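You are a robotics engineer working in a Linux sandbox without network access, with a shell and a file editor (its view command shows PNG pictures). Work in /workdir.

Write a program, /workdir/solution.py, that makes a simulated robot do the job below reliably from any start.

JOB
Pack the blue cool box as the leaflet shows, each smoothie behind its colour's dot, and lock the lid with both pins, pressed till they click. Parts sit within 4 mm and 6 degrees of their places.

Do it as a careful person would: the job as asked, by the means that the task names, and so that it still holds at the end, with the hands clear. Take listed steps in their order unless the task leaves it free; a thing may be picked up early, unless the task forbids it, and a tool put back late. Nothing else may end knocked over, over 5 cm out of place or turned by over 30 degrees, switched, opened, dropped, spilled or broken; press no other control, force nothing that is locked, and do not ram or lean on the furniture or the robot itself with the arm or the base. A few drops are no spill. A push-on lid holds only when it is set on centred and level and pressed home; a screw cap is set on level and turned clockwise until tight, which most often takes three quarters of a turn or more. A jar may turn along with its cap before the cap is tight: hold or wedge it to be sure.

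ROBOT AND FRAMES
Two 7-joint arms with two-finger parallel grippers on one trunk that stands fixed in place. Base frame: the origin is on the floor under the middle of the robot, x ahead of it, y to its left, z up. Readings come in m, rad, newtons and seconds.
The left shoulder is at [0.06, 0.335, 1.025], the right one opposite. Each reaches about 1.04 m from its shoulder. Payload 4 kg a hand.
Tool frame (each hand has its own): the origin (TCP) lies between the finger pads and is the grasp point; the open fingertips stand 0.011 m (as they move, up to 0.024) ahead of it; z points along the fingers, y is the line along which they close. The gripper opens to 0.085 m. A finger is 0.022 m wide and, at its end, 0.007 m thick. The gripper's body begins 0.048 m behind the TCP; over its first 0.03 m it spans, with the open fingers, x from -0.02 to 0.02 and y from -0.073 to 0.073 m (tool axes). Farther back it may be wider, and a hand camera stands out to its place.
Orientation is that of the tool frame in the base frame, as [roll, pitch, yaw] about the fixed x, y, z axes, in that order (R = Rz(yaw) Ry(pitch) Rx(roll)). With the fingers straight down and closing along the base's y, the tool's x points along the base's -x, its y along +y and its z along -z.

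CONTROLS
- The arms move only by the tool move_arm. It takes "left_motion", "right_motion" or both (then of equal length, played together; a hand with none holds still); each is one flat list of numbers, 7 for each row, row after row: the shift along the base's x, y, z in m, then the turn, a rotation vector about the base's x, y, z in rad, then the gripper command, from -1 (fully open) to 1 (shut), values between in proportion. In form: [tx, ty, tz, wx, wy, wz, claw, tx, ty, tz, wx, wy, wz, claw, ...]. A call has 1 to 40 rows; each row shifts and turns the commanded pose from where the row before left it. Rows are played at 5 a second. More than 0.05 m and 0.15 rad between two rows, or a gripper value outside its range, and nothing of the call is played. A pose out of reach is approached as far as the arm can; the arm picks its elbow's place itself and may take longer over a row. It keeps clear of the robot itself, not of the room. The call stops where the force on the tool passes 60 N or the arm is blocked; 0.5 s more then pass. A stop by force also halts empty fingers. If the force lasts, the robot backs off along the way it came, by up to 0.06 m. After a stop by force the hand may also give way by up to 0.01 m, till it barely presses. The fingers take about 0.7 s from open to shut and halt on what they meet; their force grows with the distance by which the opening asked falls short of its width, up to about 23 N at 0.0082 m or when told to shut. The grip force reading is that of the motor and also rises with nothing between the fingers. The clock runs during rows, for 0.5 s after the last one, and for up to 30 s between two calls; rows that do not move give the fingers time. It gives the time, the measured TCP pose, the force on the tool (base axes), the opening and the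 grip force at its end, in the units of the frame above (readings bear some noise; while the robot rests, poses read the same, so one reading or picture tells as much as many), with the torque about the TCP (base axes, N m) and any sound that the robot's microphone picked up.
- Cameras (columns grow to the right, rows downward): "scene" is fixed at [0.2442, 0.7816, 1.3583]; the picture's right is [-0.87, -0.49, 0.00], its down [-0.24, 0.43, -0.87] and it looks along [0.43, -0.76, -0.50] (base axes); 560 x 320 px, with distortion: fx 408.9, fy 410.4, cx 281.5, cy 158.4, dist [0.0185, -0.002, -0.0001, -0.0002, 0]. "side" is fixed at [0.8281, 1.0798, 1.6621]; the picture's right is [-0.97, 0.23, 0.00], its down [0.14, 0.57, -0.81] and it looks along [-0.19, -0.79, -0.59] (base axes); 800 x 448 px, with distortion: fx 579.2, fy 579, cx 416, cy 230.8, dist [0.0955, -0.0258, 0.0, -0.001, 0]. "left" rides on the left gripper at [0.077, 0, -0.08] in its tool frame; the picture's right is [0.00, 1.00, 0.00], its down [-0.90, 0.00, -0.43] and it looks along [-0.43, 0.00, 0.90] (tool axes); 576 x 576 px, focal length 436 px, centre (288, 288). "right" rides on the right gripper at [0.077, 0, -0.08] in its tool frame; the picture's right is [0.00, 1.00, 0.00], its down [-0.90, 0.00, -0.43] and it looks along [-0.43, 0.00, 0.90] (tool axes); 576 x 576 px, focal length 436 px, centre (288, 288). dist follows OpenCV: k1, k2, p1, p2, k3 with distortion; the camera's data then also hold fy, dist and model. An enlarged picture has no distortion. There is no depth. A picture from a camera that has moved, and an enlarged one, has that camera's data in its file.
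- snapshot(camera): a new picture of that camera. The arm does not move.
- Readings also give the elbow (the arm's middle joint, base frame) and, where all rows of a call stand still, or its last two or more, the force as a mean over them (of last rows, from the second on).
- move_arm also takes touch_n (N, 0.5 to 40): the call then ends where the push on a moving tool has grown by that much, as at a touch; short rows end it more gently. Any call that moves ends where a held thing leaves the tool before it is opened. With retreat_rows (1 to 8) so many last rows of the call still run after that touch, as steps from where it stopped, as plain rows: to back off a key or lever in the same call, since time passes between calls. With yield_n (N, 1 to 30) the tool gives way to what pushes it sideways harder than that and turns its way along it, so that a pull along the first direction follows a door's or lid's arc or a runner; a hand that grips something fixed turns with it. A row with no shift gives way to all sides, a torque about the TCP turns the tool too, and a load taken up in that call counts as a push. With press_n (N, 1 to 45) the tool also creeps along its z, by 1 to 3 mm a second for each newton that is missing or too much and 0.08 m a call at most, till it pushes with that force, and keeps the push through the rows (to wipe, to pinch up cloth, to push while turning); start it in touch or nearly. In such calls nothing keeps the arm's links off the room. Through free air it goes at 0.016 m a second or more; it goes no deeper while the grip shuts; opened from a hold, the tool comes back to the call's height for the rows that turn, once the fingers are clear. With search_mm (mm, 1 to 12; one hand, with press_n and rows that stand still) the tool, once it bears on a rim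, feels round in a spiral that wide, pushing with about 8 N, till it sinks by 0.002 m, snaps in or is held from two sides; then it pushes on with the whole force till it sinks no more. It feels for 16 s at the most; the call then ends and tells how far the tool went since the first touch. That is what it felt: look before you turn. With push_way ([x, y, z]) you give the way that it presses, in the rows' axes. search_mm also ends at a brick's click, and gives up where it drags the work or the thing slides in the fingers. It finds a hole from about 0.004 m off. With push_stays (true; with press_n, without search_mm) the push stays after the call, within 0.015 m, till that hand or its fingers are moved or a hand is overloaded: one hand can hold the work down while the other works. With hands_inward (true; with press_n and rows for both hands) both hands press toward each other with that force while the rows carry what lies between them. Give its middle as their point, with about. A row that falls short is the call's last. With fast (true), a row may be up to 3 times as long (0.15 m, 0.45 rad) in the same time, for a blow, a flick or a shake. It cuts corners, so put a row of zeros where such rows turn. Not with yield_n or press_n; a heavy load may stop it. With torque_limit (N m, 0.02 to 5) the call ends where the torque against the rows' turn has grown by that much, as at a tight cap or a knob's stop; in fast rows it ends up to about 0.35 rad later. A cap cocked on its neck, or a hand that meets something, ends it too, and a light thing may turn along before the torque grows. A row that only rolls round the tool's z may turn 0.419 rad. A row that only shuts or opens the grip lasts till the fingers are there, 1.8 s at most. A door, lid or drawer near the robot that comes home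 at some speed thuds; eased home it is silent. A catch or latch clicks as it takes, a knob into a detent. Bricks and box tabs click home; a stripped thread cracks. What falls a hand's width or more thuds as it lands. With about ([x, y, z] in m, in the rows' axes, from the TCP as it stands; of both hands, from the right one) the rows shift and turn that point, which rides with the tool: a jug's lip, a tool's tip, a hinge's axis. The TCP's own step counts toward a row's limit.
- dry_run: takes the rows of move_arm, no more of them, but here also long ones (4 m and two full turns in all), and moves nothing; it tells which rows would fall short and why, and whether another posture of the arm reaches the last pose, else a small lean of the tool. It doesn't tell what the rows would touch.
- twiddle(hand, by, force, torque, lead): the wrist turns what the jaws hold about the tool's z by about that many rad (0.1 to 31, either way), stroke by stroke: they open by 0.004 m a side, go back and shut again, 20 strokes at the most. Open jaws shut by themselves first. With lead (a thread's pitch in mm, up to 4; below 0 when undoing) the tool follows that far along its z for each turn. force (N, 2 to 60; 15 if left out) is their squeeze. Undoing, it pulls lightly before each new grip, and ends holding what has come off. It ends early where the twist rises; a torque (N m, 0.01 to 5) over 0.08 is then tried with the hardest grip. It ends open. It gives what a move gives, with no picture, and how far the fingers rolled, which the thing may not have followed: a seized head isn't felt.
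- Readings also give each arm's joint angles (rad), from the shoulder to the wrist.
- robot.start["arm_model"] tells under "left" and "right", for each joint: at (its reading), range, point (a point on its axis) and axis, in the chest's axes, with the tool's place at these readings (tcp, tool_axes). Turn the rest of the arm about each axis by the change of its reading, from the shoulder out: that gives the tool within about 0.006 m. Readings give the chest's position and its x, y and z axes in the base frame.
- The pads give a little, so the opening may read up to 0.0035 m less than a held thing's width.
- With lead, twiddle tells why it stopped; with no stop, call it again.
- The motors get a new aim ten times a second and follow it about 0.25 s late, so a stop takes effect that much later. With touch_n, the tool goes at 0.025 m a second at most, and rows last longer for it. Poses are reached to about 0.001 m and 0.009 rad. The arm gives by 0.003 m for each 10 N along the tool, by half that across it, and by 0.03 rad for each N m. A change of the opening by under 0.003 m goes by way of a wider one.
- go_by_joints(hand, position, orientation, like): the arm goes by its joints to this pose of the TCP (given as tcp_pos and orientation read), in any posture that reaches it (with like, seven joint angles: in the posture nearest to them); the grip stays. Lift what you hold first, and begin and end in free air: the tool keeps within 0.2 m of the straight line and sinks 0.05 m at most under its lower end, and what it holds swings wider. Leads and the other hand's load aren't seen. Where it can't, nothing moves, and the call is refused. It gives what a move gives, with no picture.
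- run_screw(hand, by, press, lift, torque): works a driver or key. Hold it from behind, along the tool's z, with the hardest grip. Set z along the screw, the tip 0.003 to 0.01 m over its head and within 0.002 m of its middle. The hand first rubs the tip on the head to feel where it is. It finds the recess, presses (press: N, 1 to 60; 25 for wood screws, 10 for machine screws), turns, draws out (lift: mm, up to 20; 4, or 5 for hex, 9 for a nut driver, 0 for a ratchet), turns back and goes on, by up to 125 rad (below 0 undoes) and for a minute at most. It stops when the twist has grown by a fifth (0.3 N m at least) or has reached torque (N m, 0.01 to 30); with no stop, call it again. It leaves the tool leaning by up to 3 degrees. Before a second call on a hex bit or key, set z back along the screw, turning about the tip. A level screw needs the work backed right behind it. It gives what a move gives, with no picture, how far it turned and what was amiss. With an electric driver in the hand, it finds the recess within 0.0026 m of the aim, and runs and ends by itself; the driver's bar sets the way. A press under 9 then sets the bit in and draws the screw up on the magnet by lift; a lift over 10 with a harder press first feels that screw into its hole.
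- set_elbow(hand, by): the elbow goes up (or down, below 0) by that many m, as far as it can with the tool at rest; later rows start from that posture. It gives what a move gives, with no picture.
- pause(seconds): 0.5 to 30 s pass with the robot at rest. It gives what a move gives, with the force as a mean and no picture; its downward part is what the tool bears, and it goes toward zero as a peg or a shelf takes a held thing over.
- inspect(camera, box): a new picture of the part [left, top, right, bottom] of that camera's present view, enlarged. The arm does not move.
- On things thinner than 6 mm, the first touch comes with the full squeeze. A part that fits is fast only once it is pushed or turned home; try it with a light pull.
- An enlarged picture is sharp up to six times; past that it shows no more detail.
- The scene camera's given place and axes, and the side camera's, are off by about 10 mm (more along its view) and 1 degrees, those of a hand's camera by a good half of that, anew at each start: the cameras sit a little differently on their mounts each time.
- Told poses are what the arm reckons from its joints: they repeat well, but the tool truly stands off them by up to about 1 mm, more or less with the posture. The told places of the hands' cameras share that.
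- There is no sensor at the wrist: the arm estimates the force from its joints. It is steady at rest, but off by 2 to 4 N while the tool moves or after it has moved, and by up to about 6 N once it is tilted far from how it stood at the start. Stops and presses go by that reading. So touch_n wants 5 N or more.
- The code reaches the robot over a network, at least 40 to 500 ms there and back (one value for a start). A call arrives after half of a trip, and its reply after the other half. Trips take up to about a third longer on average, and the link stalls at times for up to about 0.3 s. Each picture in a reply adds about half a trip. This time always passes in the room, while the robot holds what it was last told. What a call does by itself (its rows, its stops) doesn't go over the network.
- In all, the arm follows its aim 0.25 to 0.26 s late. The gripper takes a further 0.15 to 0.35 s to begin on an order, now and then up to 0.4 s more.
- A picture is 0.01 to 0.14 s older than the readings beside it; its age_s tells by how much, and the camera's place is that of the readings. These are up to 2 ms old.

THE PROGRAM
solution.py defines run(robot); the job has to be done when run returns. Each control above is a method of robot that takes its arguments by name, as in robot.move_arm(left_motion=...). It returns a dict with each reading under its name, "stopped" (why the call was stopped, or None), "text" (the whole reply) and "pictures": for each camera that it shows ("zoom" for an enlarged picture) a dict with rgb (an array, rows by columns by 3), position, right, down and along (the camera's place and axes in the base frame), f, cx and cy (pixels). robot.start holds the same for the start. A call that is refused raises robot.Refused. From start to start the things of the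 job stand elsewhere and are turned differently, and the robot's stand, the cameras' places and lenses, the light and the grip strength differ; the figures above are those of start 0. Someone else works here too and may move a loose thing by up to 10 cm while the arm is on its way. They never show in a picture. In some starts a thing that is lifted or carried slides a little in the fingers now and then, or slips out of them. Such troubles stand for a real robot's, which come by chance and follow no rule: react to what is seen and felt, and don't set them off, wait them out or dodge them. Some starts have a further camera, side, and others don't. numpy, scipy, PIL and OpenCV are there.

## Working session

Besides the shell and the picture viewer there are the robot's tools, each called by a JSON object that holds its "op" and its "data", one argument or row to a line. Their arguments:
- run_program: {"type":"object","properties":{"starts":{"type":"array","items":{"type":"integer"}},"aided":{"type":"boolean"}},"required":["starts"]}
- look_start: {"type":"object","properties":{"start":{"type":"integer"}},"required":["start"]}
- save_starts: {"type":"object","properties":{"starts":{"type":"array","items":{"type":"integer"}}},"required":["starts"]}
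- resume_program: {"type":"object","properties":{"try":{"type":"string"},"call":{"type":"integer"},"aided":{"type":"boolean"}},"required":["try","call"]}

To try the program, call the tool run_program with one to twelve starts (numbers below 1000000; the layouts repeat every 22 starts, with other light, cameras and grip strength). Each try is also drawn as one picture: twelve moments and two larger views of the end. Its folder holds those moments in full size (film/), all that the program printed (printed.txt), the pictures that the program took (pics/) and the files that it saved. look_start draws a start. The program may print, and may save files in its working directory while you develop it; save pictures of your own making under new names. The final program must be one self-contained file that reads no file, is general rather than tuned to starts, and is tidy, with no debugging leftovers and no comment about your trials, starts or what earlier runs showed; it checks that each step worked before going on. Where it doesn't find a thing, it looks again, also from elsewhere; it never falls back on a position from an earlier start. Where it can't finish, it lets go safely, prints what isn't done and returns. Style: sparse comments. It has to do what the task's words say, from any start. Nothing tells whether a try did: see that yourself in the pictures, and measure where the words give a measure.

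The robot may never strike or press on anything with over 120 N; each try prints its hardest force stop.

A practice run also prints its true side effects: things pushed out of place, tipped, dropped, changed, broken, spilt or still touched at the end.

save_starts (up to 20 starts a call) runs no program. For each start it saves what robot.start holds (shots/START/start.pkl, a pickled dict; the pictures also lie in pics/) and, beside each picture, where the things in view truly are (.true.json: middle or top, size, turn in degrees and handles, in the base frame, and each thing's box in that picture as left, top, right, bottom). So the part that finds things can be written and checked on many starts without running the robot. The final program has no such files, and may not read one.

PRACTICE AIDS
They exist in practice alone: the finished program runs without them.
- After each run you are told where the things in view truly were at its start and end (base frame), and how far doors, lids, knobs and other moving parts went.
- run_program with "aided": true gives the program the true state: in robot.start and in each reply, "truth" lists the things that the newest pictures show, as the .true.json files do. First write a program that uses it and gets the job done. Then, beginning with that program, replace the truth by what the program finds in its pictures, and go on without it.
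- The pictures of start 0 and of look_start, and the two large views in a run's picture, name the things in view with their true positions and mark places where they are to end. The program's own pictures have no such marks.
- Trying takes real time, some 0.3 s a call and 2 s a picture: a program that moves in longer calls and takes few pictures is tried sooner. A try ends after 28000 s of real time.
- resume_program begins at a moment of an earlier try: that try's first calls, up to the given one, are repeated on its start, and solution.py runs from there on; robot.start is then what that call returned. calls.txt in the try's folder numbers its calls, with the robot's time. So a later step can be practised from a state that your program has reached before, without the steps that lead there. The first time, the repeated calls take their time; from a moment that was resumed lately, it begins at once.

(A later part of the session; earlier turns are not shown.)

```bash
cd /workdir && sed -n 1,330p src/e_job.py
```

```text
# The job

WORKPLACE, SIDING = (0.585, -0.02), (0.745, -0.02)
LOOKOUTS = [(0.67, 0.27), (0.67, -0.32), (0.64, -0.02), (0.84, -0.3), (0.72, 0.52), (0.82, 0.1)]
HOVER = 0.06
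LID_PLACE = Part(LID, shift(0, 0, RIM - 0.004))
ENTRY = {LID: 0.004, PIN: 0.021}


def leaflet(smoothies):
    """The parts in their order and at their places in the box; smoothies are given from right to left."""
    across = turn(z=np.pi / 2)
    return [*(Part(SHORT, shift(0, s * CELL / 2, FLOOR) @ across) for s in (-1, 1)),
            Part(LONG, shift(0, 0, FLOOR)),
            *(Part(ICE, shift(0, s * POCKET, FLOOR) @ across) for s in (-1, 1)),
            *(Part(smoothies[k], shift(s * CELL / 2, (k - 1) * CELL, FLOOR)) for k in (2, 1, 0) for s in (-1, 1)),
            LID_PLACE,
            *(Part(PIN, shift(s * LUG, 0, 0.11)) for s in (-1, 1))]


def rolled(lean, roll):
    return tool(0, lean) @ turn(z=-roll * DEG)


def backed(T, distance):
    return T @ shift(0, 0, -distance)


class Job:
    def __init__(self, robot):
        self.left, self.right = self.arms = Arm(robot, 'left'), Arm(robot, 'right')
        self.left.other, self.right.other = self.right, self.left
        self.worker = self.left
        self.box = None
        self.todo = leaflet(SMOOTHIES)
        self.packed, self.loose, self.stands = [], [], []
        self.upsets = 0

    @property
    def table(self):
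        return USUAL_TABLE if self.box is None else self.box[2, 3]

    @property
    def level(self):
        return self.table + 0.22

    @property
    def open_space(self):
        return np.r_[max(WORKPLACE, SIDING, key=lambda site: norm(site - at(self.box)[:2])), self.table]

    def box_is_at(self, site):
        return norm(site - at(self.box)[:2]) < 0.012 and abs(heading(self.box)) < 5 * DEG

    def is_over_box(self, part):
        return np.all(abs(at(inv(self.box), part.middle)[:2]) < (0.063, 0.116))

    def in_box(self, place):
        return Part(place.kind, self.box @ place.pose)

    def obstacles(self, but=None):
        parts = [self.in_box(place) for place in self.packed] + [part for part in self.loose if part is not but]
        return np.vstack([self.box @ BOX, *self.stands, *(part.solids for part in parts)])

    def forget_parts(self):
        self.loose = []
        self.upsets += 1

    def go(self, arm, goal):
        if not arm.travel(goal, self.level):
            raise Trouble(f'the {arm.name} arm cannot get to where it is needed')

    def looks(self, arm, point, distance, facings):
        goals = (arm.drawn_in(arm.aimed(point, distance, facing)) for facing in facings)
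        return [arm.look() for goal in goals if arm.travel(goal, self.level)]

    def looks_down(self, arm, point):
        return self.looks(arm, point, 0.38, [rolled(17, roll * arm.side) for roll in (105, 0, -105)])

    def post(self, arm):
        """Takes the arm aside, to where it watches the box."""
        goal = arm.aimed([*WORKPLACE, self.table + RIM + 0.02], 0.48, tool(125 * arm.side, -30))
        if norm(at(goal) - at(arm.pose)) > 0.015:
            self.go(arm, goal)

    def employ(self, arm):
        self.post(arm.other)
        self.worker = arm
        return arm

    def watch(self, arm):
        return arm.look(at(self.box, block(80, 120, (50, 200))))

    # The box

    def reference(self, play):
        """What shows where the box is: its rim, or the lid once that is on."""
        guess = box_guess(self.box, play)
        return guess._replace(edges=LID.edges, pose=self.box @ LID_PLACE.pose) if LID_PLACE in self.packed else guess

    def follow_box(self, views, reach):
        guess = self.reference(reach / MM)
        pose, share, _ = track(views, [guess], reach)[0]
        if share < 0.45:
            return False
        self.box = pose @ inv(guess.pose) @ self.box
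        return True

    def first_sighting(self):
        arm = self.left
        for x, y in [(0.78, 0.0)] * 2 + LOOKOUTS:
            views = self.looks(arm, [x, y, self.table + RIM], 0.34, [tool(-20, 40)])
            box = spot_box(views[0], self.table) if views else None
            if box is not None:
                facings = [tool(-65, 40) @ turn(z=20 * DEG), tool(5, 48) @ turn(z=-25 * DEG)]
                views += self.looks(arm, at(box, RIM * UP), 0.3, facings)
                self.box = calibrate(arm, [(box, views)], 20)
                if self.box is not None:
                    return self.box, views
        raise Trouble('the box was not found')

    def find_box(self, arm):
        if self.follow_box([arm.other.look()], 0.006):
            return
        for x, y in sorted(LOOKOUTS, key=lambda p: norm(p - at(self.box)[:2])):
            views = self.looks_down(arm, [x, y, self.table + RIM])
            if LID_PLACE in self.packed:
                lids = find_parts([LID], views, [x, y, self.table + RIM - 0.01], BOX[:0], False)
                poses = [lid.pose @ turn(z=np.pi * (lid.pose[0, 0] < 0)) @ inv(LID_PLACE.pose) for lid in lids]
            else:
                poses = [spot_box(view, self.table) for view in views]
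            for pose in poses:
                if pose is not None:
                    self.box = shift(at(pose)[:2], self.table) @ turn(z=heading(pose))
                    if self.follow_box(views, 0.012):
                        return
        raise Trouble('the box was not found again')

    def slide_box(self, arm, site):
        """Slides the box by its front lug; at the workplace both hands reach straight down into it."""
        def look_at_box():
            if not self.follow_box([arm.look()], 0.016):
                raise Trouble('the box is not where it was')

        holds = [shift(-0.08, 0, 0.114) @ backed(tool(0, lean), 0.012) for lean in (25, 35, 45)]
        for _ in range(4):
            if self.box_is_at(site):
                return
            goal = shift(site, self.table)
            hold = min(holds, key=lambda G: arm.strain(self.box @ G, raised(self.box @ G, HOVER), goal @ G))
            self.go(arm, raised(self.box @ hold, HOVER))
            look_at_box()
            arm.grip(0.06)
            arm.move(raised(self.box @ hold, 0.035))
            if not arm.move(self.box @ hold, step=0.005, touch_n=10):
                arm.move(backed(arm.pose, 0.003))
            arm.grip(0)
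            if abs(arm.gap - 0.032) < 0.005:
                carried = inv(arm.pose) @ self.box
                arm.move(goal @ inv(carried), step=0.015)
                self.box = shift(at(arm.pose @ carried)[:2], self.table) @ turn(z=heading(arm.pose @ carried))
            arm.grip(0.06)
            arm.move(raised(arm.pose, HOVER))
            arm.grip(FULL_GAP)
            look_at_box()
        raise Trouble('the box could not be slid to where it is needed')

    def study_box(self, arm, facings, earlier, play):
        """Calibrates the arm's camera on the box at the workplace."""
        for _ in range(3):
            views = self.looks(arm, at(self.box, RIM * UP), 0.25, facings)
            self.post(arm)
            views.append(self.watch(arm))
            box = calibrate(arm, earlier + [(self.box, views)], play)
            if box is not None:
                self.box = box
                return
            self.find_box(self.employ(self.left))
            self.slide_box(self.left, WORKPLACE)
            self.employ(arm)
        raise Trouble(f'the pictures of the {arm.name} hand do not agree on the box')

    def read_dots(self):
        """The smoothies in the order of the dots, from right to left."""
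        views = [self.watch(arm) for arm in self.arms]
        patch = np.stack(np.mgrid[0:1, -16:17, 40:90], -1).reshape(-1, 3) * MM
        for facing in (tool(0, 70), tool(0, -10), None):
            scores = np.zeros((3, 3))
            for view, k, j in product(views, range(3), range(3)):
                face = np.sign(at(inv(self.box), at(view.pose))[0])
                points = at(self.box, patch + [face * 0.0626, (k - 1) * CELL, 0])
                scores[k, j] = max(scores[k, j], view.values(view.mask(SMOOTHIES[j].colour), points).mean())
            if len(set(scores.argmax(1))) == 3 and scores.max(1).min() > 0.04:
                return [SMOOTHIES[j] for j in scores.argmax(1)]
            if facing is not None:
                views += self.looks(self.employ(self.left), at(self.box, 0.07 * UP), 0.28, [facing])
        raise Trouble('the dots on the box could not be read')

    def set_up(self):
        for arm in (self.left, self.right):
            arm.move(shift([0.42, 0.33 * arm.side, 1.08] - at(arm.pose)) @ arm.pose, step=0.04)
        for _ in range(4):
            sighting = self.first_sighting()
            try:
                self.slide_box(self.left, WORKPLACE)
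                break
            except Trouble as trouble:
                print(f'{trouble}; looking again.')
        else:
            raise Trouble('the box could not be drawn near')
        self.study_box(self.left, [tool(0, 25), tool(-90, 10), tool(90)], [sighting], 20)
        self.study_box(self.right, [tool(10, 30), tool(90, 10), tool(-90)], [], 1)
        self.todo = leaflet(self.read_dots())

    # Finding and taking parts

    def survey(self, x, y):
        centre = np.array([x, y, self.table])
        if self.upsets:
            centre += at(turn(z=2.4 * self.upsets), [0.025, 0, 0])
        views = self.looks_down(self.employ(self.left if y > -0.1 else self.right), centre + 0.04 * UP)
        missing = [place.kind for place in self.todo]
        for part in self.loose:
            missing.remove(part.kind)
        for part in find_parts(dict.fromkeys(missing), views, centre, self.obstacles(), self.upsets > 0):
            if part.kind in missing:
                missing.remove(part.kind)
                self.loose.append(part)
                stands = np.vstack([BOX[:0], *self.stands])
                if part.kind.stand is not None and part.stands and not within(at(part.pose)[None], stands, 0.02)[0]:
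                    self.stands.append(shift(at(part.pose)) @ turn(z=heading(part.pose)) @ part.kind.stand)

    def find(self, kind):
        """The loose parts of a kind; they are looked for on the side of the box first where they belong."""
        side = (0.6, -0.25 if kind.is_round else 0.2)
        wanted = 1 if self.loose else sum(place.kind is kind for place in self.todo)
        for x, y in sorted(LOOKOUTS, key=lambda p: norm(np.subtract(p, side))):
            if sum(part.kind is kind for part in self.loose) < wanted:
                self.survey(x, y)
        parts = [part for part in self.loose if part.kind is kind]
        if not parts:
            raise Trouble(f'no {kind.name} was found')
        return [part for part in parts if self.is_over_box(part)] or parts

    def next_place(self):
        """Among the smoothies, one that is astray in the box comes first and fallen ones come last."""
        def rank(place):
            ranks = [0 if self.is_over_box(part) else 1 if part.stands else 2
                     for part in self.loose if part.kind is place.kind]
            return min(ranks, default=1)

        self.find(self.todo[0].kind)
        if self.todo[0].kind in SMOOTHIES:
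            self.todo[:-3] = sorted(self.todo[:-3], key=rank)
        return self.todo[0]

    def seating(self, arm, hold, width, place):
        """The cost and the best turn of the place for putting in a part that the arm holds so."""
        options = [(np.inf, None)]
        contents = np.vstack([BOX, *(part.solids for part in self.packed)])
        for R in place.kind.turns if hold[2, 2] < -0.6 else ():
            T = shift(WORKPLACE, self.table) @ place.pose @ R @ hold
            cost = arm.strain(T, raised(T, ENTRY.get(place.kind, RIM - FLOOR) + 0.005))
            room = clearance(place.pose @ R @ hold @ hand(width + 0.008), contents) if cost < np.inf else -1
            if room > -0.002:
                options.append((cost + 200 * max(0, 0.003 - room), place.pose @ R))
        return min(options, key=lambda option: option[0])

    def grip_cost(self, arm, part, grip, place, obstacles):
        T = part.pose @ grip.pose
        cost = arm.strain(T, backed(T, HOVER), raised(T, 0.02)) if T[2, 2] < -0.35 else np.inf
        room = clearance(T @ hand(grip.opening), obstacles) if cost < np.inf else -1
        if room < -0.002:
            return np.inf
        putting_in, _ = self.seating(arm, slanted(grip.pose, -grip.slant), grip.width, place)
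        handing_over = 2 + 2 * grip.pose[2, 2] ** 2
        return cost + arm.doubt(T) + 150 * max(0, 0.003 - room) + min(putting_in, handing_over)

    def choose(self, place, parts):
        """The best arm, part and grip, or None where no hand gets at any of the parts."""
        best, least = None, np.inf
        for part, arm in product(parts, self.arms):
            ground = raised(solids(block(2000, 2000, (-100, -1))), part.corners[:, 2].min())
            obstacles = np.vstack([self.obstacles(part), ground])
            far = norm(part.middle - arm.shoulder) + norm(part.middle - at(self.box))
            for grip in part.kind.grips:
                if far + grip.cost < least and arm.doubt(part.pose @ grip.pose) < 1.5:
                    cost = far + grip.cost + self.grip_cost(arm, part, grip, place, obstacles)
                    if cost < least:
                        best, least = (arm, part, grip), cost
        return best

    def hover(self, arm, part, grip):
        around = np.vstack([self.obstacles(part), arm.other.solids])
        hovers = [backed(part.pose @ grip.pose, HOVER + extra) for extra in (0, 0.03, 0.06, 0.09)]
        goal = next((T for T in hovers if clearance(T @ hand(FULL_GAP), around) > 0.008), hovers[-1])
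        return arm.travel(arm.drawn_in(goal), self.level)

    def reach_for(self, arm, part, grip):
        """Looks at the part once more from close by, and brings the open fingers round it."""
        if arm.other.held:
            part, match = refine([arm.look(), arm.other.look()], part, [3, 3, 3, 1, 1, 1], 0.006)
        else:
            part, match = refine([arm.look()], part, [5, 5, 0, 0, 0, 3], 0.008, [self.obstacles(part)])
        T = part.pose @ grip.pose
        if match.share < 0.3:
            arm.misses.append(T)
            raise Trouble(f'the {part.kind.name} is not where it was')
        arm.grip(grip.opening)
        arm.move(backed(T, 0.045))
        arm.move(T, step=0.005, touch_n=8)
        if norm(at(arm.pose) - at(T)) > 0.005:
            arm.misses.append(T)
            arm.move(backed(arm.pose, 0.04))
            raise Trouble(f'the fingers met something at the {part.kind.name}')

    def take(self, arm, part, grip):
        self.reach_for(arm, part, grip)
        arm.grip(0)
        if not max(grip.width - 0.006, 0.0012) < arm.gap < grip.width + 0.004:
            arm.misses.append(arm.pose)
            arm.grip(grip.opening)
            arm.move(backed(arm.pose, 0.04))
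            raise Trouble(f'the fingers did not get the {part.kind.name}')
        arm.held = Part(part.kind, inv(slanted(grip.pose, -grip.slant)))
        arm.origin = None if arm.other.held else arm.pose

    def draw_nearer(self, arm, part, grip, pull):
        self.reach_for(arm, part, grip)
```

```bash
cd /workdir && sed -n 331,700p src/e_job.py
```

```text
        arm.grip(grip.width + 0.007)
        arm.move(shift(pull) @ arm.pose, step=0.005, touch_n=20)
        arm.grip(grip.opening)
        arm.move(backed(arm.pose, HOVER))
        arm.grip(FULL_GAP)

    def drag(self, part):
        """Draws a lying part toward the open under the shut fingertips."""
        arm = self.employ(self.left if part.middle[1] > WORKPLACE[1] else self.right)
        centre = (part.corners.min(0) + part.corners.max(0)) / 2
        way = ((at(self.box) if self.is_over_box(part) else self.open_space) - centre) * [1, 1, 0]
        pull = shift(unit(way) * np.clip(norm(way), 0.015, 0.14))
        obstacles = self.obstacles(part)
        poses = [shift(centre) @ backed(tool(yaw, lean), fingertips(0)) for yaw in AROUND for lean in (0, 12, -12, 25)]
        T = min(poses, key=lambda T: arm.strain(T, raised(T, HOVER), pull @ T)
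                - 50 * min(clearance(np.vstack([T @ hand(0), pull @ T @ hand(0)]), obstacles), 0.01))
        arm.grip(0)
        self.go(arm, raised(T, HOVER))
        arm.move(raised(T, -0.01), step=0.005, touch_n=6)
        arm.move(pull @ arm.pose, step=0.005, press_n=7, push_way=[0, 0, -1])
        arm.move(raised(arm.pose, self.level - arm.pose[2, 3]))
        arm.grip(FULL_GAP)

    def make_room(self, part):
        """Takes the box away from a part that no hand gets at, or else the part into the open."""
        siding = shift(SIDING, self.table) @ SHELL.solids
        if (self.box_is_at(WORKPLACE) and not self.is_over_box(part)
                and all(clearance(siding, other.solids) > 0 for other in self.loose)):
            self.slide_box(self.employ(self.left), SIDING)
        else:
            self.drag(part)
        self.forget_parts()

    def pick(self, place):
        for _ in range(5):
            parts = self.find(place.kind)
            choice = self.choose(place, parts)
            if choice is None:
                self.make_room(parts[0])
                continue
            arm, part, grip = choice
            square = backed(part.pose @ slanted(grip.pose, -grip.slant), HOVER)
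            pull = at(arm.drawn_in(square, 0.02)) - at(square)
            if not self.hover(self.employ(arm), part, grip):
                arm.misses.append(part.pose @ grip.pose)
            elif grip.slant and part.stands and norm(pull) > 0.015:
                self.draw_nearer(arm, part, grip, pull)
                self.loose.remove(part)
            else:
                self.take(arm, part, grip)
                self.loose.remove(part)
                return self.lift(arm)
        raise Trouble(f'no hand can get at the {place.kind.name}')

    # Carrying parts and putting them in

    def lift(self, arm):
        """Takes a part that stands at the table's near edge inward as it rises."""
        inward = shift(0.045, 0, 0.035)
        if arm.load.middle[0] < 0.57 and clearance(inward @ arm.load.solids, self.obstacles()) > 0.008:
            arm.move(raised(arm.pose, 0.022), inward @ arm.pose, step=0.015)

    def carry(self, arm, goal):
        hanging = max(T[2, 3] - at(T, arm.held.corners)[:, 2].min() for T in (arm.pose, goal))
        if not arm.travel(goal, heights(self.obstacles())[1] + 0.014 + hanging, step=0.03):
            raise Trouble(f'the {arm.held.kind.name} could not be carried on')

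    def measure(self, arm, views, others=()):
        """Finds how the part lies in the hand now: it may have slid, or swung round between the pads."""
        pads = arm.pose @ shift(0, 0, fingertips(arm.gap) - 0.008)
        guess = Guess(arm.held.kind.edges, arm.load.pose, pads, [3, 0.7, 5, 0.3, 2, 0.3], [self.obstacles()])
        slips = [turn(y=angle * DEG) for angle in range(-100, 101, 10)]
        slips += [shift(x * MM, 0, z * MM) for x in range(-24, 25, 12) for z in (0, 10)]
        guess = likeliest(views, guess, slips, 0.01)
        (pose, share, _), *rest = track(views, [guess, *others], 0.01)
        if share < 0.22:
            raise Trouble(f'the {arm.held.kind.name} is not seen in the hand')
        arm.held = Part(arm.held.kind, inv(arm.pose) @ pose)
        return rest

    def hand_over(self, giver, place):
        """Gives the part to the other hand, which takes it in a better way."""
        taker, kind = giver.other, place.kind
        meeting = self.open_space + 0.24 * UP
        self.carry(giver, giver.drawn_in(shift(meeting - giver.load.middle) @ giver.pose))
        self.measure(giver, [giver.look(), taker.look(giver.load.middle + block(90, 90, 90))])
        if self.seating(giver, inv(giver.held.pose), giver.gap, place)[1] is not None:
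            return
        options = []
        for grip, lean in product(kind.grips, (-15, -35, 5)):
            pointing = (giver.held.pose @ grip.pose)[:3, 2]
            if abs(pointing[2]) < 0.8 and not grip.slant:
                y, z = unit(pointing - UP) * giver.side, -unit(pointing + UP)
                offer = shift(meeting) @ turn(y=lean * DEG) @ inv(frame(np.cross(y, z), y, z))
                offer = offer @ shift(-giver.held.middle)
                part = Part(kind, offer @ giver.held.pose)
                cost = self.grip_cost(taker, part, grip, place, offer @ hand(giver.gap + 0.008))
                options.append((grip.cost + cost + giver.strain(offer), offer, grip))
        for cost, offer, grip in sorted(options, key=lambda option: option[0])[:6]:
            if cost < np.inf and giver.travel(offer, self.level, step=0.03) and self.hover(taker, giver.load, grip):
                self.take(taker, giver.load, grip)
                giver.let_go()
                giver.move(backed(giver.pose, 0.09), step=0.02)
                giver.grip(FULL_GAP)
                self.employ(taker)
                return
        raise Trouble(f'the {kind.name} cannot be handed over')

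    def over(self, arm, seat, height):
        """The tool pose that has the held part so high over its seat."""
        return raised(self.box @ seat, height) @ inv(arm.held.pose)

    def line_up(self, arm, seat, entry):
        """Holds the part over its seat and measures both; False where it lies otherwise in the hand than thought."""
        if not self.box_is_at(WORKPLACE):
            aside = shift(0.6, 0.33 * arm.side, self.table + entry + 0.03)
            self.carry(arm, aside @ seat @ inv(arm.held.pose))
            self.slide_box(arm.other, WORKPLACE)
            self.employ(arm)
        before = arm.held
        self.carry(arm, self.over(arm, seat, entry + 0.014))
        reference = self.reference(1 if before.kind is LID else 3)._replace(covers=[arm.load.solids])
        box, = self.measure(arm, [arm.look(), self.watch(arm.other)], [reference])
        if box.share < 0.4:
            raise Trouble('the box is not where it was')
        self.box = box.pose @ inv(reference.pose) @ self.box
        return norm(arm.held.middle - before.middle) < 0.01 and tilt(inv(before.pose) @ arm.held.pose) < 8 * DEG

    def insert(self, arm, seat, entry, attempt):
        def left_to_go():
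            return arm.pose[2, 3] - self.over(arm, seat, 0)[2, 3]

        arm.move(self.over(arm, seat, entry + 0.008))
        arm.move(self.over(arm, seat, entry + 0.003))
        arm.move(self.over(arm, seat, -0.003), step=0.005, touch_n=min(6 + attempt, 9))
        enough = 0.011 if arm.held.kind is PIN else 0.005
        if left_to_go() > enough and attempt:
            arm.play([np.zeros(6)] * 3, press_n=9, search_mm=3, push_way=[0, 0, -1])
            arm.move(raised(arm.pose, -left_to_go() - 0.003), step=0.005, touch_n=9)
        if left_to_go() > enough:
            arm.move(raised(arm.pose, entry + 0.01 - left_to_go()), step=0.015)
            return False
        arm.let_go()
        arm.move(raised(arm.pose, self.level - arm.pose[2, 3]), step=0.02)
        arm.grip(FULL_GAP)
        return True

    def bring(self, place):
        self.pick(place)
        entry = ENTRY.get(place.kind, RIM - FLOOR)
        for attempt in range(6):
            arm = self.worker
            _, seat = self.seating(arm, inv(arm.held.pose), arm.gap, place)
            if seat is None:
                self.hand_over(arm, place)
            elif self.line_up(arm, seat, entry) and self.insert(arm, seat, entry, attempt):
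                return
        raise Trouble(f'the {place.kind.name} does not go in')

    def is_seated(self, place):
        arm, part = self.employ(self.worker), self.in_box(place)
        top = [*part.middle[:2], part.corners[:, 2].max()]
        views = self.looks(arm, top, 0.24, [rolled(20, roll) for roll in (-35, 35)])
        seen, match = refine(views + [self.watch(arm.other)], part, [3, 3, 5, 1, 1, 1], 0.008, [self.obstacles()])
        off = at(inv(part.pose), seen.middle) - place.kind.middle
        high = 0.012 if place.kind is PIN else 0.003 if place.kind is LID else 0.004
        return match.share > 0.24 and norm(off[:2]) < 0.006 and off[2] < high and tilt(seen.pose) < 6 * DEG

    def press(self, place):
        arm = self.worker
        head = self.box @ place.pose @ shift(0, 0, 0.036) @ backed(tool(0, 3), fingertips(0))
        arm.grip(0)
        self.go(arm, raised(head, 0.02))
        clicks = arm.clicks
        for force in (18, 26, 34):
            arm.move(raised(head, -0.014), step=0.002, touch_n=force)
            arm.move(raised(head, 0.012))
            if arm.clicks > clicks:
                break
        arm.move(raised(head, 0.07))
        arm.grip(FULL_GAP)
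        return arm.clicks > clicks

    def clear_hands(self):
        """Sets down what is still held, where it came from if it can, and lifts the hands."""
        for arm in sorted(self.arms, key=lambda arm: arm.held is not None):
            if arm.held:
                try:
                    self.post(arm.other)
                    self.set_down(arm)
                except Trouble as trouble:
                    print(f'{trouble}.')
            if arm.pose[2, 3] < self.level:
                arm.move(arm.drawn_in(raised(arm.pose, self.level - arm.pose[2, 3])))
            if not arm.held:
                arm.grip(FULL_GAP)

    def set_down(self, arm):
        goal = arm.origin
        if goal is None:
            foot = np.r_[arm.load.middle[:2], arm.load.corners[:, 2].min()]
            goal = arm.drawn_in(shift(self.open_space - foot) @ arm.pose)
        self.carry(arm, raised(goal, 0.03))
        arm.move(raised(goal, -0.004), step=0.005, touch_n=6)
        arm.let_go()

    def pack_next(self):
        """One attempt at the next part; True if it is in its place after that."""
        clicks = sum(arm.clicks for arm in self.arms)
        try:
            self.bring(self.next_place())
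        except Trouble as trouble:
            print(f'{trouble}; looking again.')
            self.clear_hands()
            self.forget_parts()
            self.find_box(self.employ(self.worker))
        place = self.todo[0]
        if not self.is_seated(place):
            self.forget_parts()
            return False
        if place.kind is PIN and clicks == sum(arm.clicks for arm in self.arms) and not self.press(place):
            raise Trouble('a pin is in its hole but did not click')
        self.packed.append(self.todo.pop(0))
        if not all(part.stands for part in self.loose):
            self.forget_parts()
        return True

    def do(self):
        self.set_up()
        while self.todo:
            if not any(self.pack_next() for _ in range(8)):
                raise Trouble(f'the {self.todo[0].kind.name} could not be put in its place')
        self.post(self.worker)


def run(robot):
    job = Job(robot)
    try:
        job.do()
        print('The cool box is packed and both pins have clicked.')
    except (Trouble, robot.Refused) as trouble:
        job.clear_hands()
        print(f'Stopped: {trouble}. Not done: {", ".join(place.kind.name for place in job.todo)}.')
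```

```bash
cd /workdir && cat dev/mk.sh dev/wrap.py dev/g.sh dev/sm.sh dev/ev.sh dev/p1.py dev/drop.py dev/ed.py dev/u.py
```

```text
#!/bin/bash
cd /workdir; cat src/*.py $@ dev/wrap.py > solution.py; python3 -c "import ast;ast.parse(open('solution.py').read())"

import pickle as _pk, traceback as _tb, time as _tm, sys as _sys
KINDS={'short divider':SHORT,'long divider':LONG,'ice pack':ICE,'cool box lid':LID,'locking pin':PIN,**{k.name+' bottle':k for k in SMOOTHIES}}
np.set_printoptions(suppress=True,linewidth=200)
NOTES=[]; _R=[None]; HOOK=globals().get('HOOK')
def _centre(p): return at(p.pose,(p.kind.corners.min(0)+p.kind.corners.max(0))/2-(.002*UP if p.kind is LID else 0))
def _err(p):
    s=f"{p.kind.name} {np.round(_centre(p),3)} tilt {tilt(p.pose)/DEG:.1f} yaw {heading(p.pose)/DEG:.1f}"
    c=[t for tr in _R[0].truths[::-1] for t in tr if KINDS.get(t['name']) is p.kind]
    if not c: return s
    t=min(c,key=lambda t:norm(t['centre']-_centre(p)))
    return s+f" | err {np.round((_centre(p)-t['centre'])*1000,1)} true tilt {t['tilt']} yaw {t['yaw']}"
def _where():
    f=_sys._getframe(2); out=[]
    while f:
        if isinstance(f.f_locals.get('self'),Job) and f.f_code.co_name not in('do','_do','pack_next','<genexpr>','next_place','bring','pick','looks','go','employ','<listcomp>','looks_down','w'): out.append(f.f_code.co_name)
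        f=f.f_back
    return '/'.join(out[::-1])
class _Log:
    def __init__(s, robot):
        s._r=robot; s.start=robot.start; s.Refused=robot.Refused; s.log=[]; s.n=0; s.last=robot.start; s.truths=[]; s.job=None
    def __getattr__(s,name):
        f=getattr(s._r,name)
        def call(**kw):
            tag=_where()
            r=HOOK(s,name,kw,tag) if HOOK else None
            r=r or f(**kw); s.n+=1
            if name in('snapshot','inspect'):
                s.truths=(s.truths+[r.get('truth') or []])[-3:]
                pic=list(r['pictures'].values())[0]
                s.log.append(dict(n=s.n,tag=tag,cam=kw['camera'],pic={k:v for k,v in pic.items() if k!='rgb'},read={k:v for k,v in s.last.items() if k not in('pictures','arm_model','truth','text')},truth=r.get('truth')))
                print(f'   #{s.n} pic{len(s.log)-1} {kw["camera"]} {tag}')
            elif name=='dry_run':
                if 'fall short' in r['text']: print(f'   #{s.n} DRY {tag}',r['text'][:300])
            else:
                s.last=r
                h='left' if 'left_motion' in kw or kw.get('hand')=='left' else 'right'
                extra=[l[:170] for l in r['text'].split('\n') if not l.startswith(('left_','right_','chest','time','hardest','stops so')) and 'joints allow' not in l]
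                print(f'   #{s.n} {h[0]} {tag} t',r['time'],r[h+'_tcp_pos'],r[h+'_orientation'],'F',r[h+'_wrist_force'],'gap',r[h+'_finger_gap'],{k:v for k,v in kw.items() if 'motion' not in k} or '',extra or '')
            return r
        return call
def _idx(views): return [v.idx for v in views]
def _patch(owner,name,after):
    f=owner[name] if isinstance(owner,dict) else getattr(owner,name)
    def w(*a,**k):
        r=f(*a,**k); after(r,*a,**k); return r
    owner.__setitem__(name,w) if isinstance(owner,dict) else setattr(owner,name,w)
def _a_look(r,arm,*a): r.idx=len(_R[0].log)-1
def _a_cal(r,arm,s,play):
    print('CAL',arm.name,np.round(at(arm.mount)*1000,1),np.round(rotvec(arm.mount)*1000,1),None if r is None else (np.round(at(r)*1000,1),round(heading(r)/DEG,2)),arm.white,[t['centre'] for tr in _R[0].truths for t in tr if t['name']=='blue cool box'][-1:])
    NOTES.append(('calin',arm.name,[(b,_idx(v)) for b,v in s],play))
    if r is not None: NOTES.extend([('cal',arm.name,arm.mount,r),('white',arm.name,arm.white)])
_depth=[0]
def _a_track(r,views,guesses,reach):
    if _depth[0]: return
    tag=_where()
    NOTES.append(('track',tag,_idx(views),[(getattr(getattr(g.edges,'__self__',None),'name','box'),*g[1:]) for g in guesses],reach,[tuple(m[:2]) for m in r]))
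    for g,(pose,share,_) in zip(guesses,r):
        k=getattr(g.edges,'__self__',None); d=inv(g.pivot)@pose@inv(g.pose)@g.pivot
        print(' TRACK',tag,_idx(views),f'share {share:.2f} moved',np.round(at(d)*1000,1),np.round(rotvec(d)/DEG,1),_err(Part(k,pose)) if k else f'box {np.round(at(pose),4)}')
_fp=find_parts
def find_parts(kinds,views,centre,known,fallen):
    _depth[0]=1; t=_tm.process_time(); r=_fp(kinds,views,centre,known,fallen); _depth[0]=0
    NOTES.append(('find',[k.name for k in kinds],_idx(views),centre,known,fallen,[(p.kind.name,p.pose) for p in r]))
    print('FIND',_idx(views),'fallen' if fallen else 'upright',f'{_tm.process_time()-t:.1f}s')
    for p in r: print(' FOUND',_err(p))
    return r
_lk=likeliest
def likeliest(views,guess,changes,reach):
    d=_depth[0]; _depth[0]=1; r=_lk(views,guess,changes,reach); _depth[0]=d
    if r is not guess and not d: m=inv(guess.pivot)@r.pose@inv(guess.pose)@guess.pivot; print('JUMP',np.round(at(m)*1000,1),np.round(rotvec(m)/DEG,1))
    return r
_patch(Arm,'look',_a_look); _patch(globals(),'calibrate',_a_cal); _patch(globals(),'track',_a_track)
_patch(Job,'choose',lambda r,job,place,parts:print('=====',r[0].name,_err(r[1]),'grip',np.round(at(r[2].pose)*1000),np.round(r[2].pose[:3,2],2),np.round(r[2][1:],3)) if r else print('NO GRIP',_err(parts[0])))
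_patch(Job,'is_seated',lambda r,job,place:print('SEATED',place.kind.name,r))
_patch(Job,'__init__',lambda r,job,robot:setattr(robot,'job',job))
for _n in('hand_over','drag','draw_nearer'): _patch(Job,_n,lambda r,*a,_n=_n:print('DID',_n))
_lg=Arm.let_go
def _let_go(arm):
    j=_R[0].job
    if arm.held and j.todo: print(' RELEASE',np.round(at(inv(j.box),at(arm.load.pose))*1000-at(j.todo[0].pose)*1000,1))
    _lg(arm)
Arm.let_go=_let_go
_run=run
def run(robot):
    L=_R[0]=_Log(robot); t=_tm.process_time()
    try: _run(L)
    except Exception: print(_tb.format_exc())
    finally:
        _pk.dump((L.log,NOTES),open('log.pkl','wb')); print('CPU',_tm.process_time()-t); print(' '*2500+'end')
#!/bin/bash
# g.sh RUN from-regex [nlines]: grips, looks and failures after a line
awk "/$2/{f=1} f" /workdir/runs/$1/printed.txt | grep -E -e '^=====' -e '^the ' -e '^no ' -e '^NO GRIP' -e '^DID' -e '^INJ' -e '^SKIP' -e '^Stop' -e 'TRACK (take|hand_over|line_up/measure.*tilt|draw)' -e 'take t ' -e 'reach_for t.*stopped' -e 'drag t.*_n' -e DRY -e 'limit' -e 'insert t.*_n' -e 'set_down t' -e 'out of reach' | sed -E -e 's/\] \[-?[0-9.]+, -?[0-9.]+, -?[0-9.]+\] F/] F/; s/  */ /g; s/\[ /[/g; s/ \((left|right) hand\): the force on the tool changed.*/ TOUCH/; s/; the commanded.*//; s/; looking again.//; s/ t [0-9.]+ / /; s/true tilt/T/; s/ (divider|smoothie|pack)//; s/TRACK //; s/moved (\[[^]]*\] \[[^]]*\]) .*tilt ([0-9.]+) yaw ([-0-9.]+) \|/moved \1 t\2 y\3/' | cut -c1-190 | head -${3:-40}
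#!/bin/bash
for p in /workdir/runs/$1_start*; do echo -n "## $(basename $p) leant $(grep -c leant $p/printed.txt) dry $(grep -c DRY $p/printed.txt) search $(grep -c search_mm $p/printed.txt) snaps $(grep -c 'heard: snap' $p/printed.txt): "; grep -v -e '^ ' -e '^CAL' -e '^=====' -e SEATED -e ^FIND -e ^JUMP -e ^CPU $p/printed.txt | cut -c1-110 | sed 's/; looking again.//; s/  */ /g; s/ out of the .* hand//; s/^the //; s/INJECTED //; s/ | err.*//; s/ smoothie//; s/ divider//' | uniq -c | sed -e 's/^ *1 //; s/^ *//' | tr '\n' '|'; echo; done
#!/bin/bash
for d in "$@"; do for p in /workdir/runs/$d; do echo "## $(basename $p)"; grep -v -e '^ TRACK' -e '^ FOUND' -e 'SEATED.*True' -e '^ RELEASE' -e '^CAL' -e '^=====' -e '^   #.* pic' -e '^  *end' -e 'FIND.*upright' -e 'DRY set_up' -e '^CPU' -e 'fallen 0\.' $p/printed.txt | grep -v -E '^   #.* gap [0-9.-]+ (\{[^}]*\})? *$' | grep -v -E "press t.*touch_n': 18\}.*snap" | sed -E -e 's/\] \[-?[0-9.]+, -?[0-9.]+, -?[0-9.]+\] F/] F/' -e 's/  */ /g' -e 's/ \((left|right) hand\): the force on the tool changed.*/ TOUCH/' -e 's/; the commanded.*//' | cut -c1-200; done; done

SEED=2; FRAC=.8; PROB=dict(divider=.35,pack=.55,smoothie=.25,lid=.6,pin=.5)


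import random as _rd
_drop=dict(done=set(),rng=None)
def HOOK(s,name,kw,tag):
    """Test only: opens the hand part-way through the first carry of some parts."""
    j=s.job
    if _drop['rng'] is None: _drop['rng']=_rd.Random(int(s.start['pictures']['left']['rgb'].sum())+SEED)
    R=_drop['rng']
    if name!='move_arm' or tag!='line_up/carry' or len(j.todo) in _drop['done']: return None
    _drop['done'].add(len(j.todo))
    if R.random()>PROB.get(j.todo[0].kind.name.split()[-1],0): return None
    key=[k for k in kw if 'motion' in k][0]; rows=np.reshape(kw[key],(-1,7))
    n=R.randint(2,11)
    rows=np.vstack([rows,np.zeros((9,7))])[:n+4]; rows[n:,6]=-1
    print('INJECTED DROP',j.todo[0].kind.name,n)
    r=dict(s._r.move_arm(**{key:rows.ravel().tolist()})); r['text']+='\nleft the tool'
    return r
def _do(self):
    self.set_up(); skipped=0
    while self.todo:
        if not any(self.pack_next() for _ in range(5)):
            print('SKIPPED',self.todo.pop(0).kind.name); skipped+=1; self.loose=[]
            if skipped>1: return
    self.post(self.worker)
Job.do=_do
def sub(p,*pairs):
    p=p if p[0]=='/' else '/workdir/'+p; s=open(p).read()
    for a,b in zip(pairs[::2],pairs[1::2]):
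        assert s.count(a)==1,(a,s.count(a)); s=s.replace(a,b)
    open(p,'w').write(s)
def between(p,a,b,new):
    p=p if p[0]=='/' else '/workdir/'+p; s=open(p).read(); i=s.index(a); j=s.index(b,i+1) if b else len(s)
    open(p,'w').write(s[:i]+new+s[j:])
import pickle,glob,cv2,numpy as np,json,os
def load(run):
    d=glob.glob(f'/workdir/runs/{run}')[0]
    log,notes=pickle.load(open(d+'/log.pkl','rb'))
    fs=sorted([f for f in glob.glob(d+'/pics/*.png') if not os.path.basename(f).startswith('000_')],key=lambda f:int(os.path.basename(f).split('_')[0]))
    fs=fs[-len(log):]
    for l,f in zip(log,fs): l['file']=f
    return log,notes
def pic(l):
    return dict(l['pic'],rgb=cv2.imread(l['file'])[...,::-1].copy())
def mont(ims,cols,out='/workdir/dev/a.png',sc=1):
    ims=[cv2.resize(i,None,fx=sc,fy=sc,interpolation=cv2.INTER_AREA) if sc!=1 else i for i in ims]
    H=max(i.shape[0] for i in ims);W=max(i.shape[1] for i in ims)
    ims=[cv2.copyMakeBorder(i,0,H-i.shape[0],0,W-i.shape[1],0) for i in ims]
    while len(ims)%cols: ims.append(np.zeros_like(ims[0]))
    cv2.imwrite(out,np.vstack([np.hstack(ims[i:i+cols]) for i in range(0,len(ims),cols)]))
if __name__=='__main__':
    import sys
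    log,_=load(sys.argv[1]); ims=[]
    for k in sys.argv[4:]:
        for i in (range(*map(int,k.split(':'))) if ':' in k else [int(k)]):
            if i>=len(log): break
            im=cv2.imread(log[i]['file']); cv2.putText(im,f"{i} {log[i]['cam']} {log[i]['tag']}",(4,20),0,.7,(0,255,255),2); ims.append(im)
    mont(ims,int(sys.argv[2]),sc=float(sys.argv[3]))
```

```bash
cd /workdir && grep -n "does not go in" runs/014_start23/printed.txt | head; grep -n "insert" runs/014_start23/printed.txt | head -30 | cut -c1-200
```

```text
384:the ice pack does not go in; looking again.
124:   #119 l insert t 236.2 [0.5852, -0.0477, 0.9474] [3.136, 0.0, -0.01] F [-1.1, 1.0, -0.7] gap 0.0028  
125:   #120 l insert t 237.2 [0.5851, -0.0478, 0.941] [-3.138, 0.003, -0.009] F [-0.3, 0.7, -0.2] gap 0.0028  
126:   #121 l insert t 243.0 [0.5849, -0.0478, 0.8301] [3.138, 0.002, -0.009] F [-0.6, -0.2, 2.2] gap 0.0028 {'touch_n': 6} ["stopped in row 24 (left hand): the force on the tool changed by as much as
128:   #122 l insert t 244.8 [0.585, -0.0478, 0.8301] [3.138, 0.002, -0.009] F [-0.2, -0.3, 1.6] gap 0.0108  
129:   #123 l insert t 247.0 [0.5853, -0.0474, 0.9601] [3.136, 0.0, -0.009] F [-1.2, 0.6, 0.0] gap 0.0108  
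130:   #124 l insert t 249.3 [0.5851, -0.0478, 0.9597] [3.138, 0.002, -0.009] F [-0.8, 0.9, 0.0] gap 0.0852  
205:   #195 r insert t 402.6 [0.5824, 0.0061, 0.9491] [-3.138, -0.199, -0.005] F [-1.6, 0.0, -0.1] gap 0.0028  
206:   #196 r insert t 403.7 [0.5819, 0.0057, 0.9445] [-3.138, -0.199, -0.005] F [-0.9, -1.2, -0.3] gap 0.0028  
207:   #197 r insert t 409.3 [0.5823, 0.0059, 0.8321] [3.138, -0.2, 0.0] F [-2.3, -2.1, 6.7] gap 0.0032 {'touch_n': 8} 
209:   #198 r insert t 411.4 [0.5821, 0.0059, 0.832] [3.138, -0.203, 0.0] F [0.5, -2.3, 0.3] gap 0.0108  
210:   #199 r insert t 413.5 [0.582, 0.0059, 0.9572] [3.136, -0.197, 0.0] F [-0.6, -1.2, -1.4] gap 0.0108  
211:   #200 r insert t 415.8 [0.5819, 0.006, 0.9572] [3.136, -0.197, 0.002] F [-1.5, -1.4, -1.6] gap 0.0852  
234:   #222 l insert t 453.6 [0.5861, -0.021, 0.9473] [3.138, 0.006, -1.567] F [0.0, -0.7, -0.2] gap 0.0028  
235:   #223 l insert t 454.6 [0.5865, -0.022, 0.9423] [3.137, 0.005, -1.576] F [-0.6, -0.6, 0.3] gap 0.0028  
236:   #224 l insert t 460.6 [0.586, -0.0218, 0.8303] [3.138, 0.003, -1.569] F [0.8, 1.6, 0.8] gap 0.0028 {'touch_n': 6} ["stopped in row 24 (left hand): the force on the tool changed by as much as wa
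238:   #225 l insert t 462.2 [0.586, -0.0217, 0.8303] [3.138, 0.003, -1.569] F [0.7, 1.4, 0.1] gap 0.0108  
239:   #226 l insert t 464.4 [0.5859, -0.0217, 0.9588] [3.136, 0.003, -1.571] F [0.8, -0.8, -1.1] gap 0.0108  
240:   #227 l insert t 466.4 [0.586, -0.0213, 0.9594] [3.138, 0.003, -1.569] F [0.8, -0.6, -0.8] gap 0.0852  
261:   #246 l insert t 491.6 [0.5858, -0.1107, 0.9851] [3.138, -0.1, -1.574] F [-1.6, -0.7, -1.6] gap 0.016  
262:   #247 l insert t 492.8 [0.5867, -0.1091, 0.9802] [3.136, -0.1, -1.572] F [-1.9, 0.7, -1.5] gap 0.016  
263:   #248 l insert t 498.4 [0.587, -0.1093, 0.8682] [-3.14, -0.101, -1.579] F [0.6, 0.3, 2.4] gap 0.016 {'touch_n': 6} 
265:   #249 l insert t 500.9 [0.587, -0.1094, 0.8682] [-3.14, -0.1, -1.579] F [0.3, -0.1, -0.2] gap 0.024  
266:   #250 l insert t 502.8 [0.5864, -0.1095, 0.9566] [-3.14, -0.101, -1.579] F [0.4, -0.5, -1.0] gap 0.024  
267:   #251 l insert t 504.9 [0.5865, -0.1095, 0.9566] [-3.14, -0.101, -1.579] F [0.4, -0.2, -0.5] gap 0.0852  
325:   #308 l insert t 659.4 [0.5859, -0.1105, 0.9856] [3.14, -0.101, -1.573] F [0.0, 0.5, 0.3] gap 0.016  
326:   #309 l insert t 660.4 [0.5859, -0.1107, 0.9792] [3.14, -0.101, -1.573] F [0.3, 0.0, -1.6] gap 0.016  
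327:   #310 l insert t 662.1 [0.5864, -0.1107, 0.9701] [3.14, -0.101, -1.573] F [0.5, 0.2, 0.3] gap 0.016 {'touch_n': 6} ["stopped in row 4 (left hand): the force on the tool changed by as much as was
328:   #311 l insert t 663.3 [0.5862, -0.1108, 0.9851] [3.138, -0.101, -1.573] F [-1.1, 1.1, -0.8] gap 0.016  
334:   #316 l insert t 668.0 [0.5861, -0.1102, 0.9854] [3.14, -0.101, -1.573] F [-0.6, 0.1, -0.5] gap 0.016  
335:   #317 l insert t 669.1 [0.5862, -0.1105, 0.9798] [3.138, -0.101, -1.573] F [-0.7, 0.6, -1.2] gap 0.016  
```

```bash
cd /workdir && sed -n 255,322p runs/014_start23/printed.txt | grep -v -E '^   #.*(pic| t )' | cut -c1-220; grep -n -E "SEATED|TRACK is_seated" runs/014_start23/printed.txt | cut -c1-220 | head -24
```

```text
 TRACK line_up/measure [60, 61] share 0.93 moved [-0.6 -0.3 -0.4] [ 0.1  0.2 -0.3] ice pack [ 0.586 -0.115  0.926] tilt 0.4 yaw 90.0 | err [ 0.4 -0.1 -0.8] true tilt 0 yaw -90.0
 TRACK line_up/measure [60, 61] share 0.85 moved [ 0.   0.1 -0. ] [0.  0.  0.1] box [ 0.5866 -0.0215  0.7394]
 RELEASE [1.1 0.7 0.4]
 TRACK is_seated [62, 63, 64] share 0.33 moved [-0.4 -1.1  5. ] [ 0.1 -0.4 -0.3] ice pack [ 0.588 -0.116  0.807] tilt 0.4 yaw 89.6 | err [ 0.5 -1.7  3.1] true tilt 0 yaw -90.0
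SEATED ice pack False
FIND [65, 66, 67] fallen 18.9s
 FOUND lid [0.777 0.262 0.771] tilt 0.0 yaw -3.9 | err [ 0.8 -0.7 -1.1] true tilt 0 yaw -94.0
 FOUND ice pack [0.65  0.339 0.797] tilt 0.0 yaw 175.9 | err [ 0.8 -0.6 -1.5] true tilt 0 yaw -4.0
FIND [68, 69, 70] fallen 17.6s
 FOUND pin [ 0.76  -0.259  0.764] tilt 0.0 yaw -0.0 | err [-0.1 -0.6 -1.6] true tilt 0 yaw -84.0
 FOUND green smoothie [ 0.658 -0.241  0.797] tilt 0.0 yaw -0.0 | err [ 0.8 -0.3 -1.7] true tilt 0 yaw -84.0
 FOUND green smoothie [ 0.573 -0.25   0.797] tilt 0.0 yaw -0.0 | err [ 0.2 -0.3 -1.8] true tilt 0 yaw -84.0
 FOUND pin [ 0.711 -0.245  0.833] tilt 53.8 yaw 146.6 | err [-48.8  13.3  66.7] true tilt 0 yaw -84.0
FIND [71, 72, 73] fallen 10.5s
FIND [74, 75, 76] fallen 10.6s
 FOUND ice pack [0.649 0.339 0.797] tilt 0.0 yaw -4.0 | err [ 0.3 -0.9 -1.6] true tilt 0 yaw -4.0
===== left ice pack [0.649 0.339 0.797] tilt 0.0 yaw -4.0 | err [ 0.3 -0.9 -1.6] true tilt 0 yaw -4.0 grip [ -6.   0. 117.] [ 0.1  -0.   -0.99] [0.016 0.03  0.12  0.   ]
 TRACK take/reach_for [77] share 0.67 moved [ 0.2 -0.3  0. ] [0.  0.  0.1] ice pack [0.65  0.339 0.797] tilt 0.0 yaw -3.9 | err [ 0.5 -1.2 -1.6] true tilt 0 yaw -4.0
96: TRACK is_seated [24, 25, 26] share 0.00 moved [0. 0. 0.] [0. 0. 0.] short divider [ 0.587 -0.047  0.791] tilt 0.0 yaw 89.9 | err [  -6.  -215.3   27.8] true tilt 112 yaw -94.0
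97:SEATED short divider False
136: TRACK is_seated [33, 34, 35] share 0.53 moved [ 1.7  0.9 -0.2] [ 0.1 -2.5  0.1] short divider [ 0.586 -0.047  0.789] tilt 2.5 yaw 89.9 | err [ 0.2  1.5 -1.3] true tilt 0 yaw 180.0
137:SEATED short divider True
217: TRACK is_seated [50, 51, 52] share 0.48 moved [ 0.  -0.3 -0.3] [-0.  -0.4  0.1] short divider [0.587 0.006 0.79 ] tilt 0.4 yaw 89.8 | err [ 0.4  1.  -0.5] true tilt 0 yaw 180.0
218:SEATED short divider True
246: TRACK is_seated [56, 57, 58] share 0.49 moved [-0.3 -0.3  2. ] [-0.1  0.1  0.2] long divider [ 0.586 -0.022  0.791] tilt 0.2 yaw 0.0 | err [0.2 0.  1. ] true tilt 0 yaw -90.0
247:SEATED long divider True
273: TRACK is_seated [62, 63, 64] share 0.33 moved [-0.4 -1.1  5. ] [ 0.1 -0.4 -0.3] ice pack [ 0.588 -0.116  0.807] tilt 0.4 yaw 89.6 | err [ 0.5 -1.7  3.1] true tilt 0 yaw -90.0
274:SEATED ice pack False
399: TRACK is_seated [91, 92, 93] share 0.49 moved [-1.8 -0.8  0.5] [-0.2 -0.1 -0.4] ice pack [ 0.589 -0.115  0.804] tilt 0.2 yaw 89.7 | err [ 1.5 -0.4 -0.5] true tilt 0 yaw -90.0
400:SEATED ice pack True
430: TRACK is_seated [99, 100, 101] share 0.00 moved [0. 0. 0.] [0. 0. 0.] ice pack [0.587 0.074 0.804] tilt 0.0 yaw 89.9 | err [  0.2 188.5  -0.2] true tilt 0 yaw -90.0
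431:SEATED ice pack False
466: TRACK is_seated [108, 109, 110] share 0.37 moved [0.3 0.2 1.7] [ 0.9 -1.6  0.4] ice pack [0.586 0.073 0.804] tilt 1.8 yaw 90.3 | err [-0.6  0.5 -0.1] true tilt 0 yaw -90.0
467:SEATED ice pack True
509: TRACK is_seated [117, 118, 119] share 0.51 moved [-0.1  0.7  0.5] [-0.2 -0.3  0. ] green smoothie [0.561 0.033 0.804] tilt 0.3 yaw -0.2 | err [ 0.6  0.4 -0.5] true tilt 0 yaw -84.0
510:SEATED green smoothie True
536: TRACK is_seated [123, 124, 125] share 0.62 moved [-1.3  0.5  0.2] [-0.5 -0.1  0. ] green smoothie [0.612 0.033 0.804] tilt 0.5 yaw -0.2 | err [ 0.4  0.6 -0.4] true tilt 0 yaw -54.0
537:SEATED green smoothie True
564: TRACK is_seated [129, 130, 131] share 0.65 moved [-0.7  1.1 -0.1] [-0.3 -1.  -0. ] yellow smoothie [ 0.56  -0.02   0.804] tilt 1.0 yaw -0.2 | err [ 1.8  0.4 -0.5] true tilt 0 yaw -84.0
565:SEATED yellow smoothie True
586: TRACK is_seated [134, 135, 136] share 0.00 moved [-0.  0.  0.] [0. 0. 0.] yellow smoothie [ 0.613 -0.021  0.803] tilt 0.0 yaw -0.1 | err [54.7 -1.1 -1. ] true tilt 0 yaw -84.0
587:SEATED yellow smoothie False
```

```bash
cd /workdir && for k in "short divider" "long divider" "ice pack" "green" "yellow" "purple" "lid" "pin"; do echo -n "$k: "; cat runs/01[34]_*/printed.txt | grep -A1 "TRACK is_seated.*$k" | grep -B1 "SEATED.*True" | grep -o "share [0-9.]*" | cut -c7- | sort | tr '\n' ' '; echo; echo -n "   false: ";  cat runs/01[34]_*/printed.txt | grep -A1 "TRACK is_seated.*$k" | grep -B1 "SEATED.*False" | grep -o "share [0-9.]*" | cut -c7- | sort -u | tr '\n' ' '; echo; done
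```

```text
short divider: 0.48 0.49 0.51 0.51 0.51 0.52 0.52 0.53 0.53 0.53 0.54 0.55 0.55 0.55 0.56 0.56 0.56 0.57 0.57 0.57 0.58 0.58 0.59 0.59 0.60 0.60 0.60 0.62 
   false: 0.00 
long divider: 0.42 0.47 0.47 0.48 0.49 0.50 0.50 0.51 0.52 0.53 0.53 0.54 0.58 
   false: 0.11 0.13 0.14 0.17 
ice pack: 0.35 0.36 0.37 0.37 0.37 0.39 0.40 0.40 0.40 0.41 0.41 0.42 0.42 0.43 0.43 0.45 0.46 0.46 0.49 0.50 0.51 0.51 0.52 0.55 0.57 
   false: 0.00 0.01 0.33 
green: 0.49 0.51 0.51 0.54 0.55 0.55 0.56 0.57 0.57 0.58 0.58 0.58 0.59 0.59 0.60 0.62 0.62 0.62 0.62 0.62 0.64 0.64 0.65 0.66 
   false: 0.00 
yellow: 0.57 0.58 0.60 0.61 0.61 0.63 0.65 0.65 0.65 0.65 0.65 0.67 0.67 0.68 0.68 0.68 0.68 0.68 0.69 0.71 0.71 0.72 0.72 0.76 
   false: 0.00 
purple: 0.47 0.48 0.49 0.49 0.51 0.51 0.52 0.52 0.53 0.53 0.53 0.54 0.55 0.57 0.58 0.58 0.59 0.59 0.59 0.60 0.63 0.74 0.75 
   false: 0.00 
lid: 0.91 0.91 0.91 0.91 0.92 0.92 0.93 0.93 0.93 0.95 0.95 0.95 
   false: 0.10 0.13 0.14 0.20 
pin: 0.81 0.82 0.82 0.83 0.83 0.83 0.84 0.84 0.85 0.85 0.85 0.86 0.88 0.88 0.88 0.89 0.90 0.90 0.90 0.91 0.91 0.91 0.91 
   false: 0.00 
```

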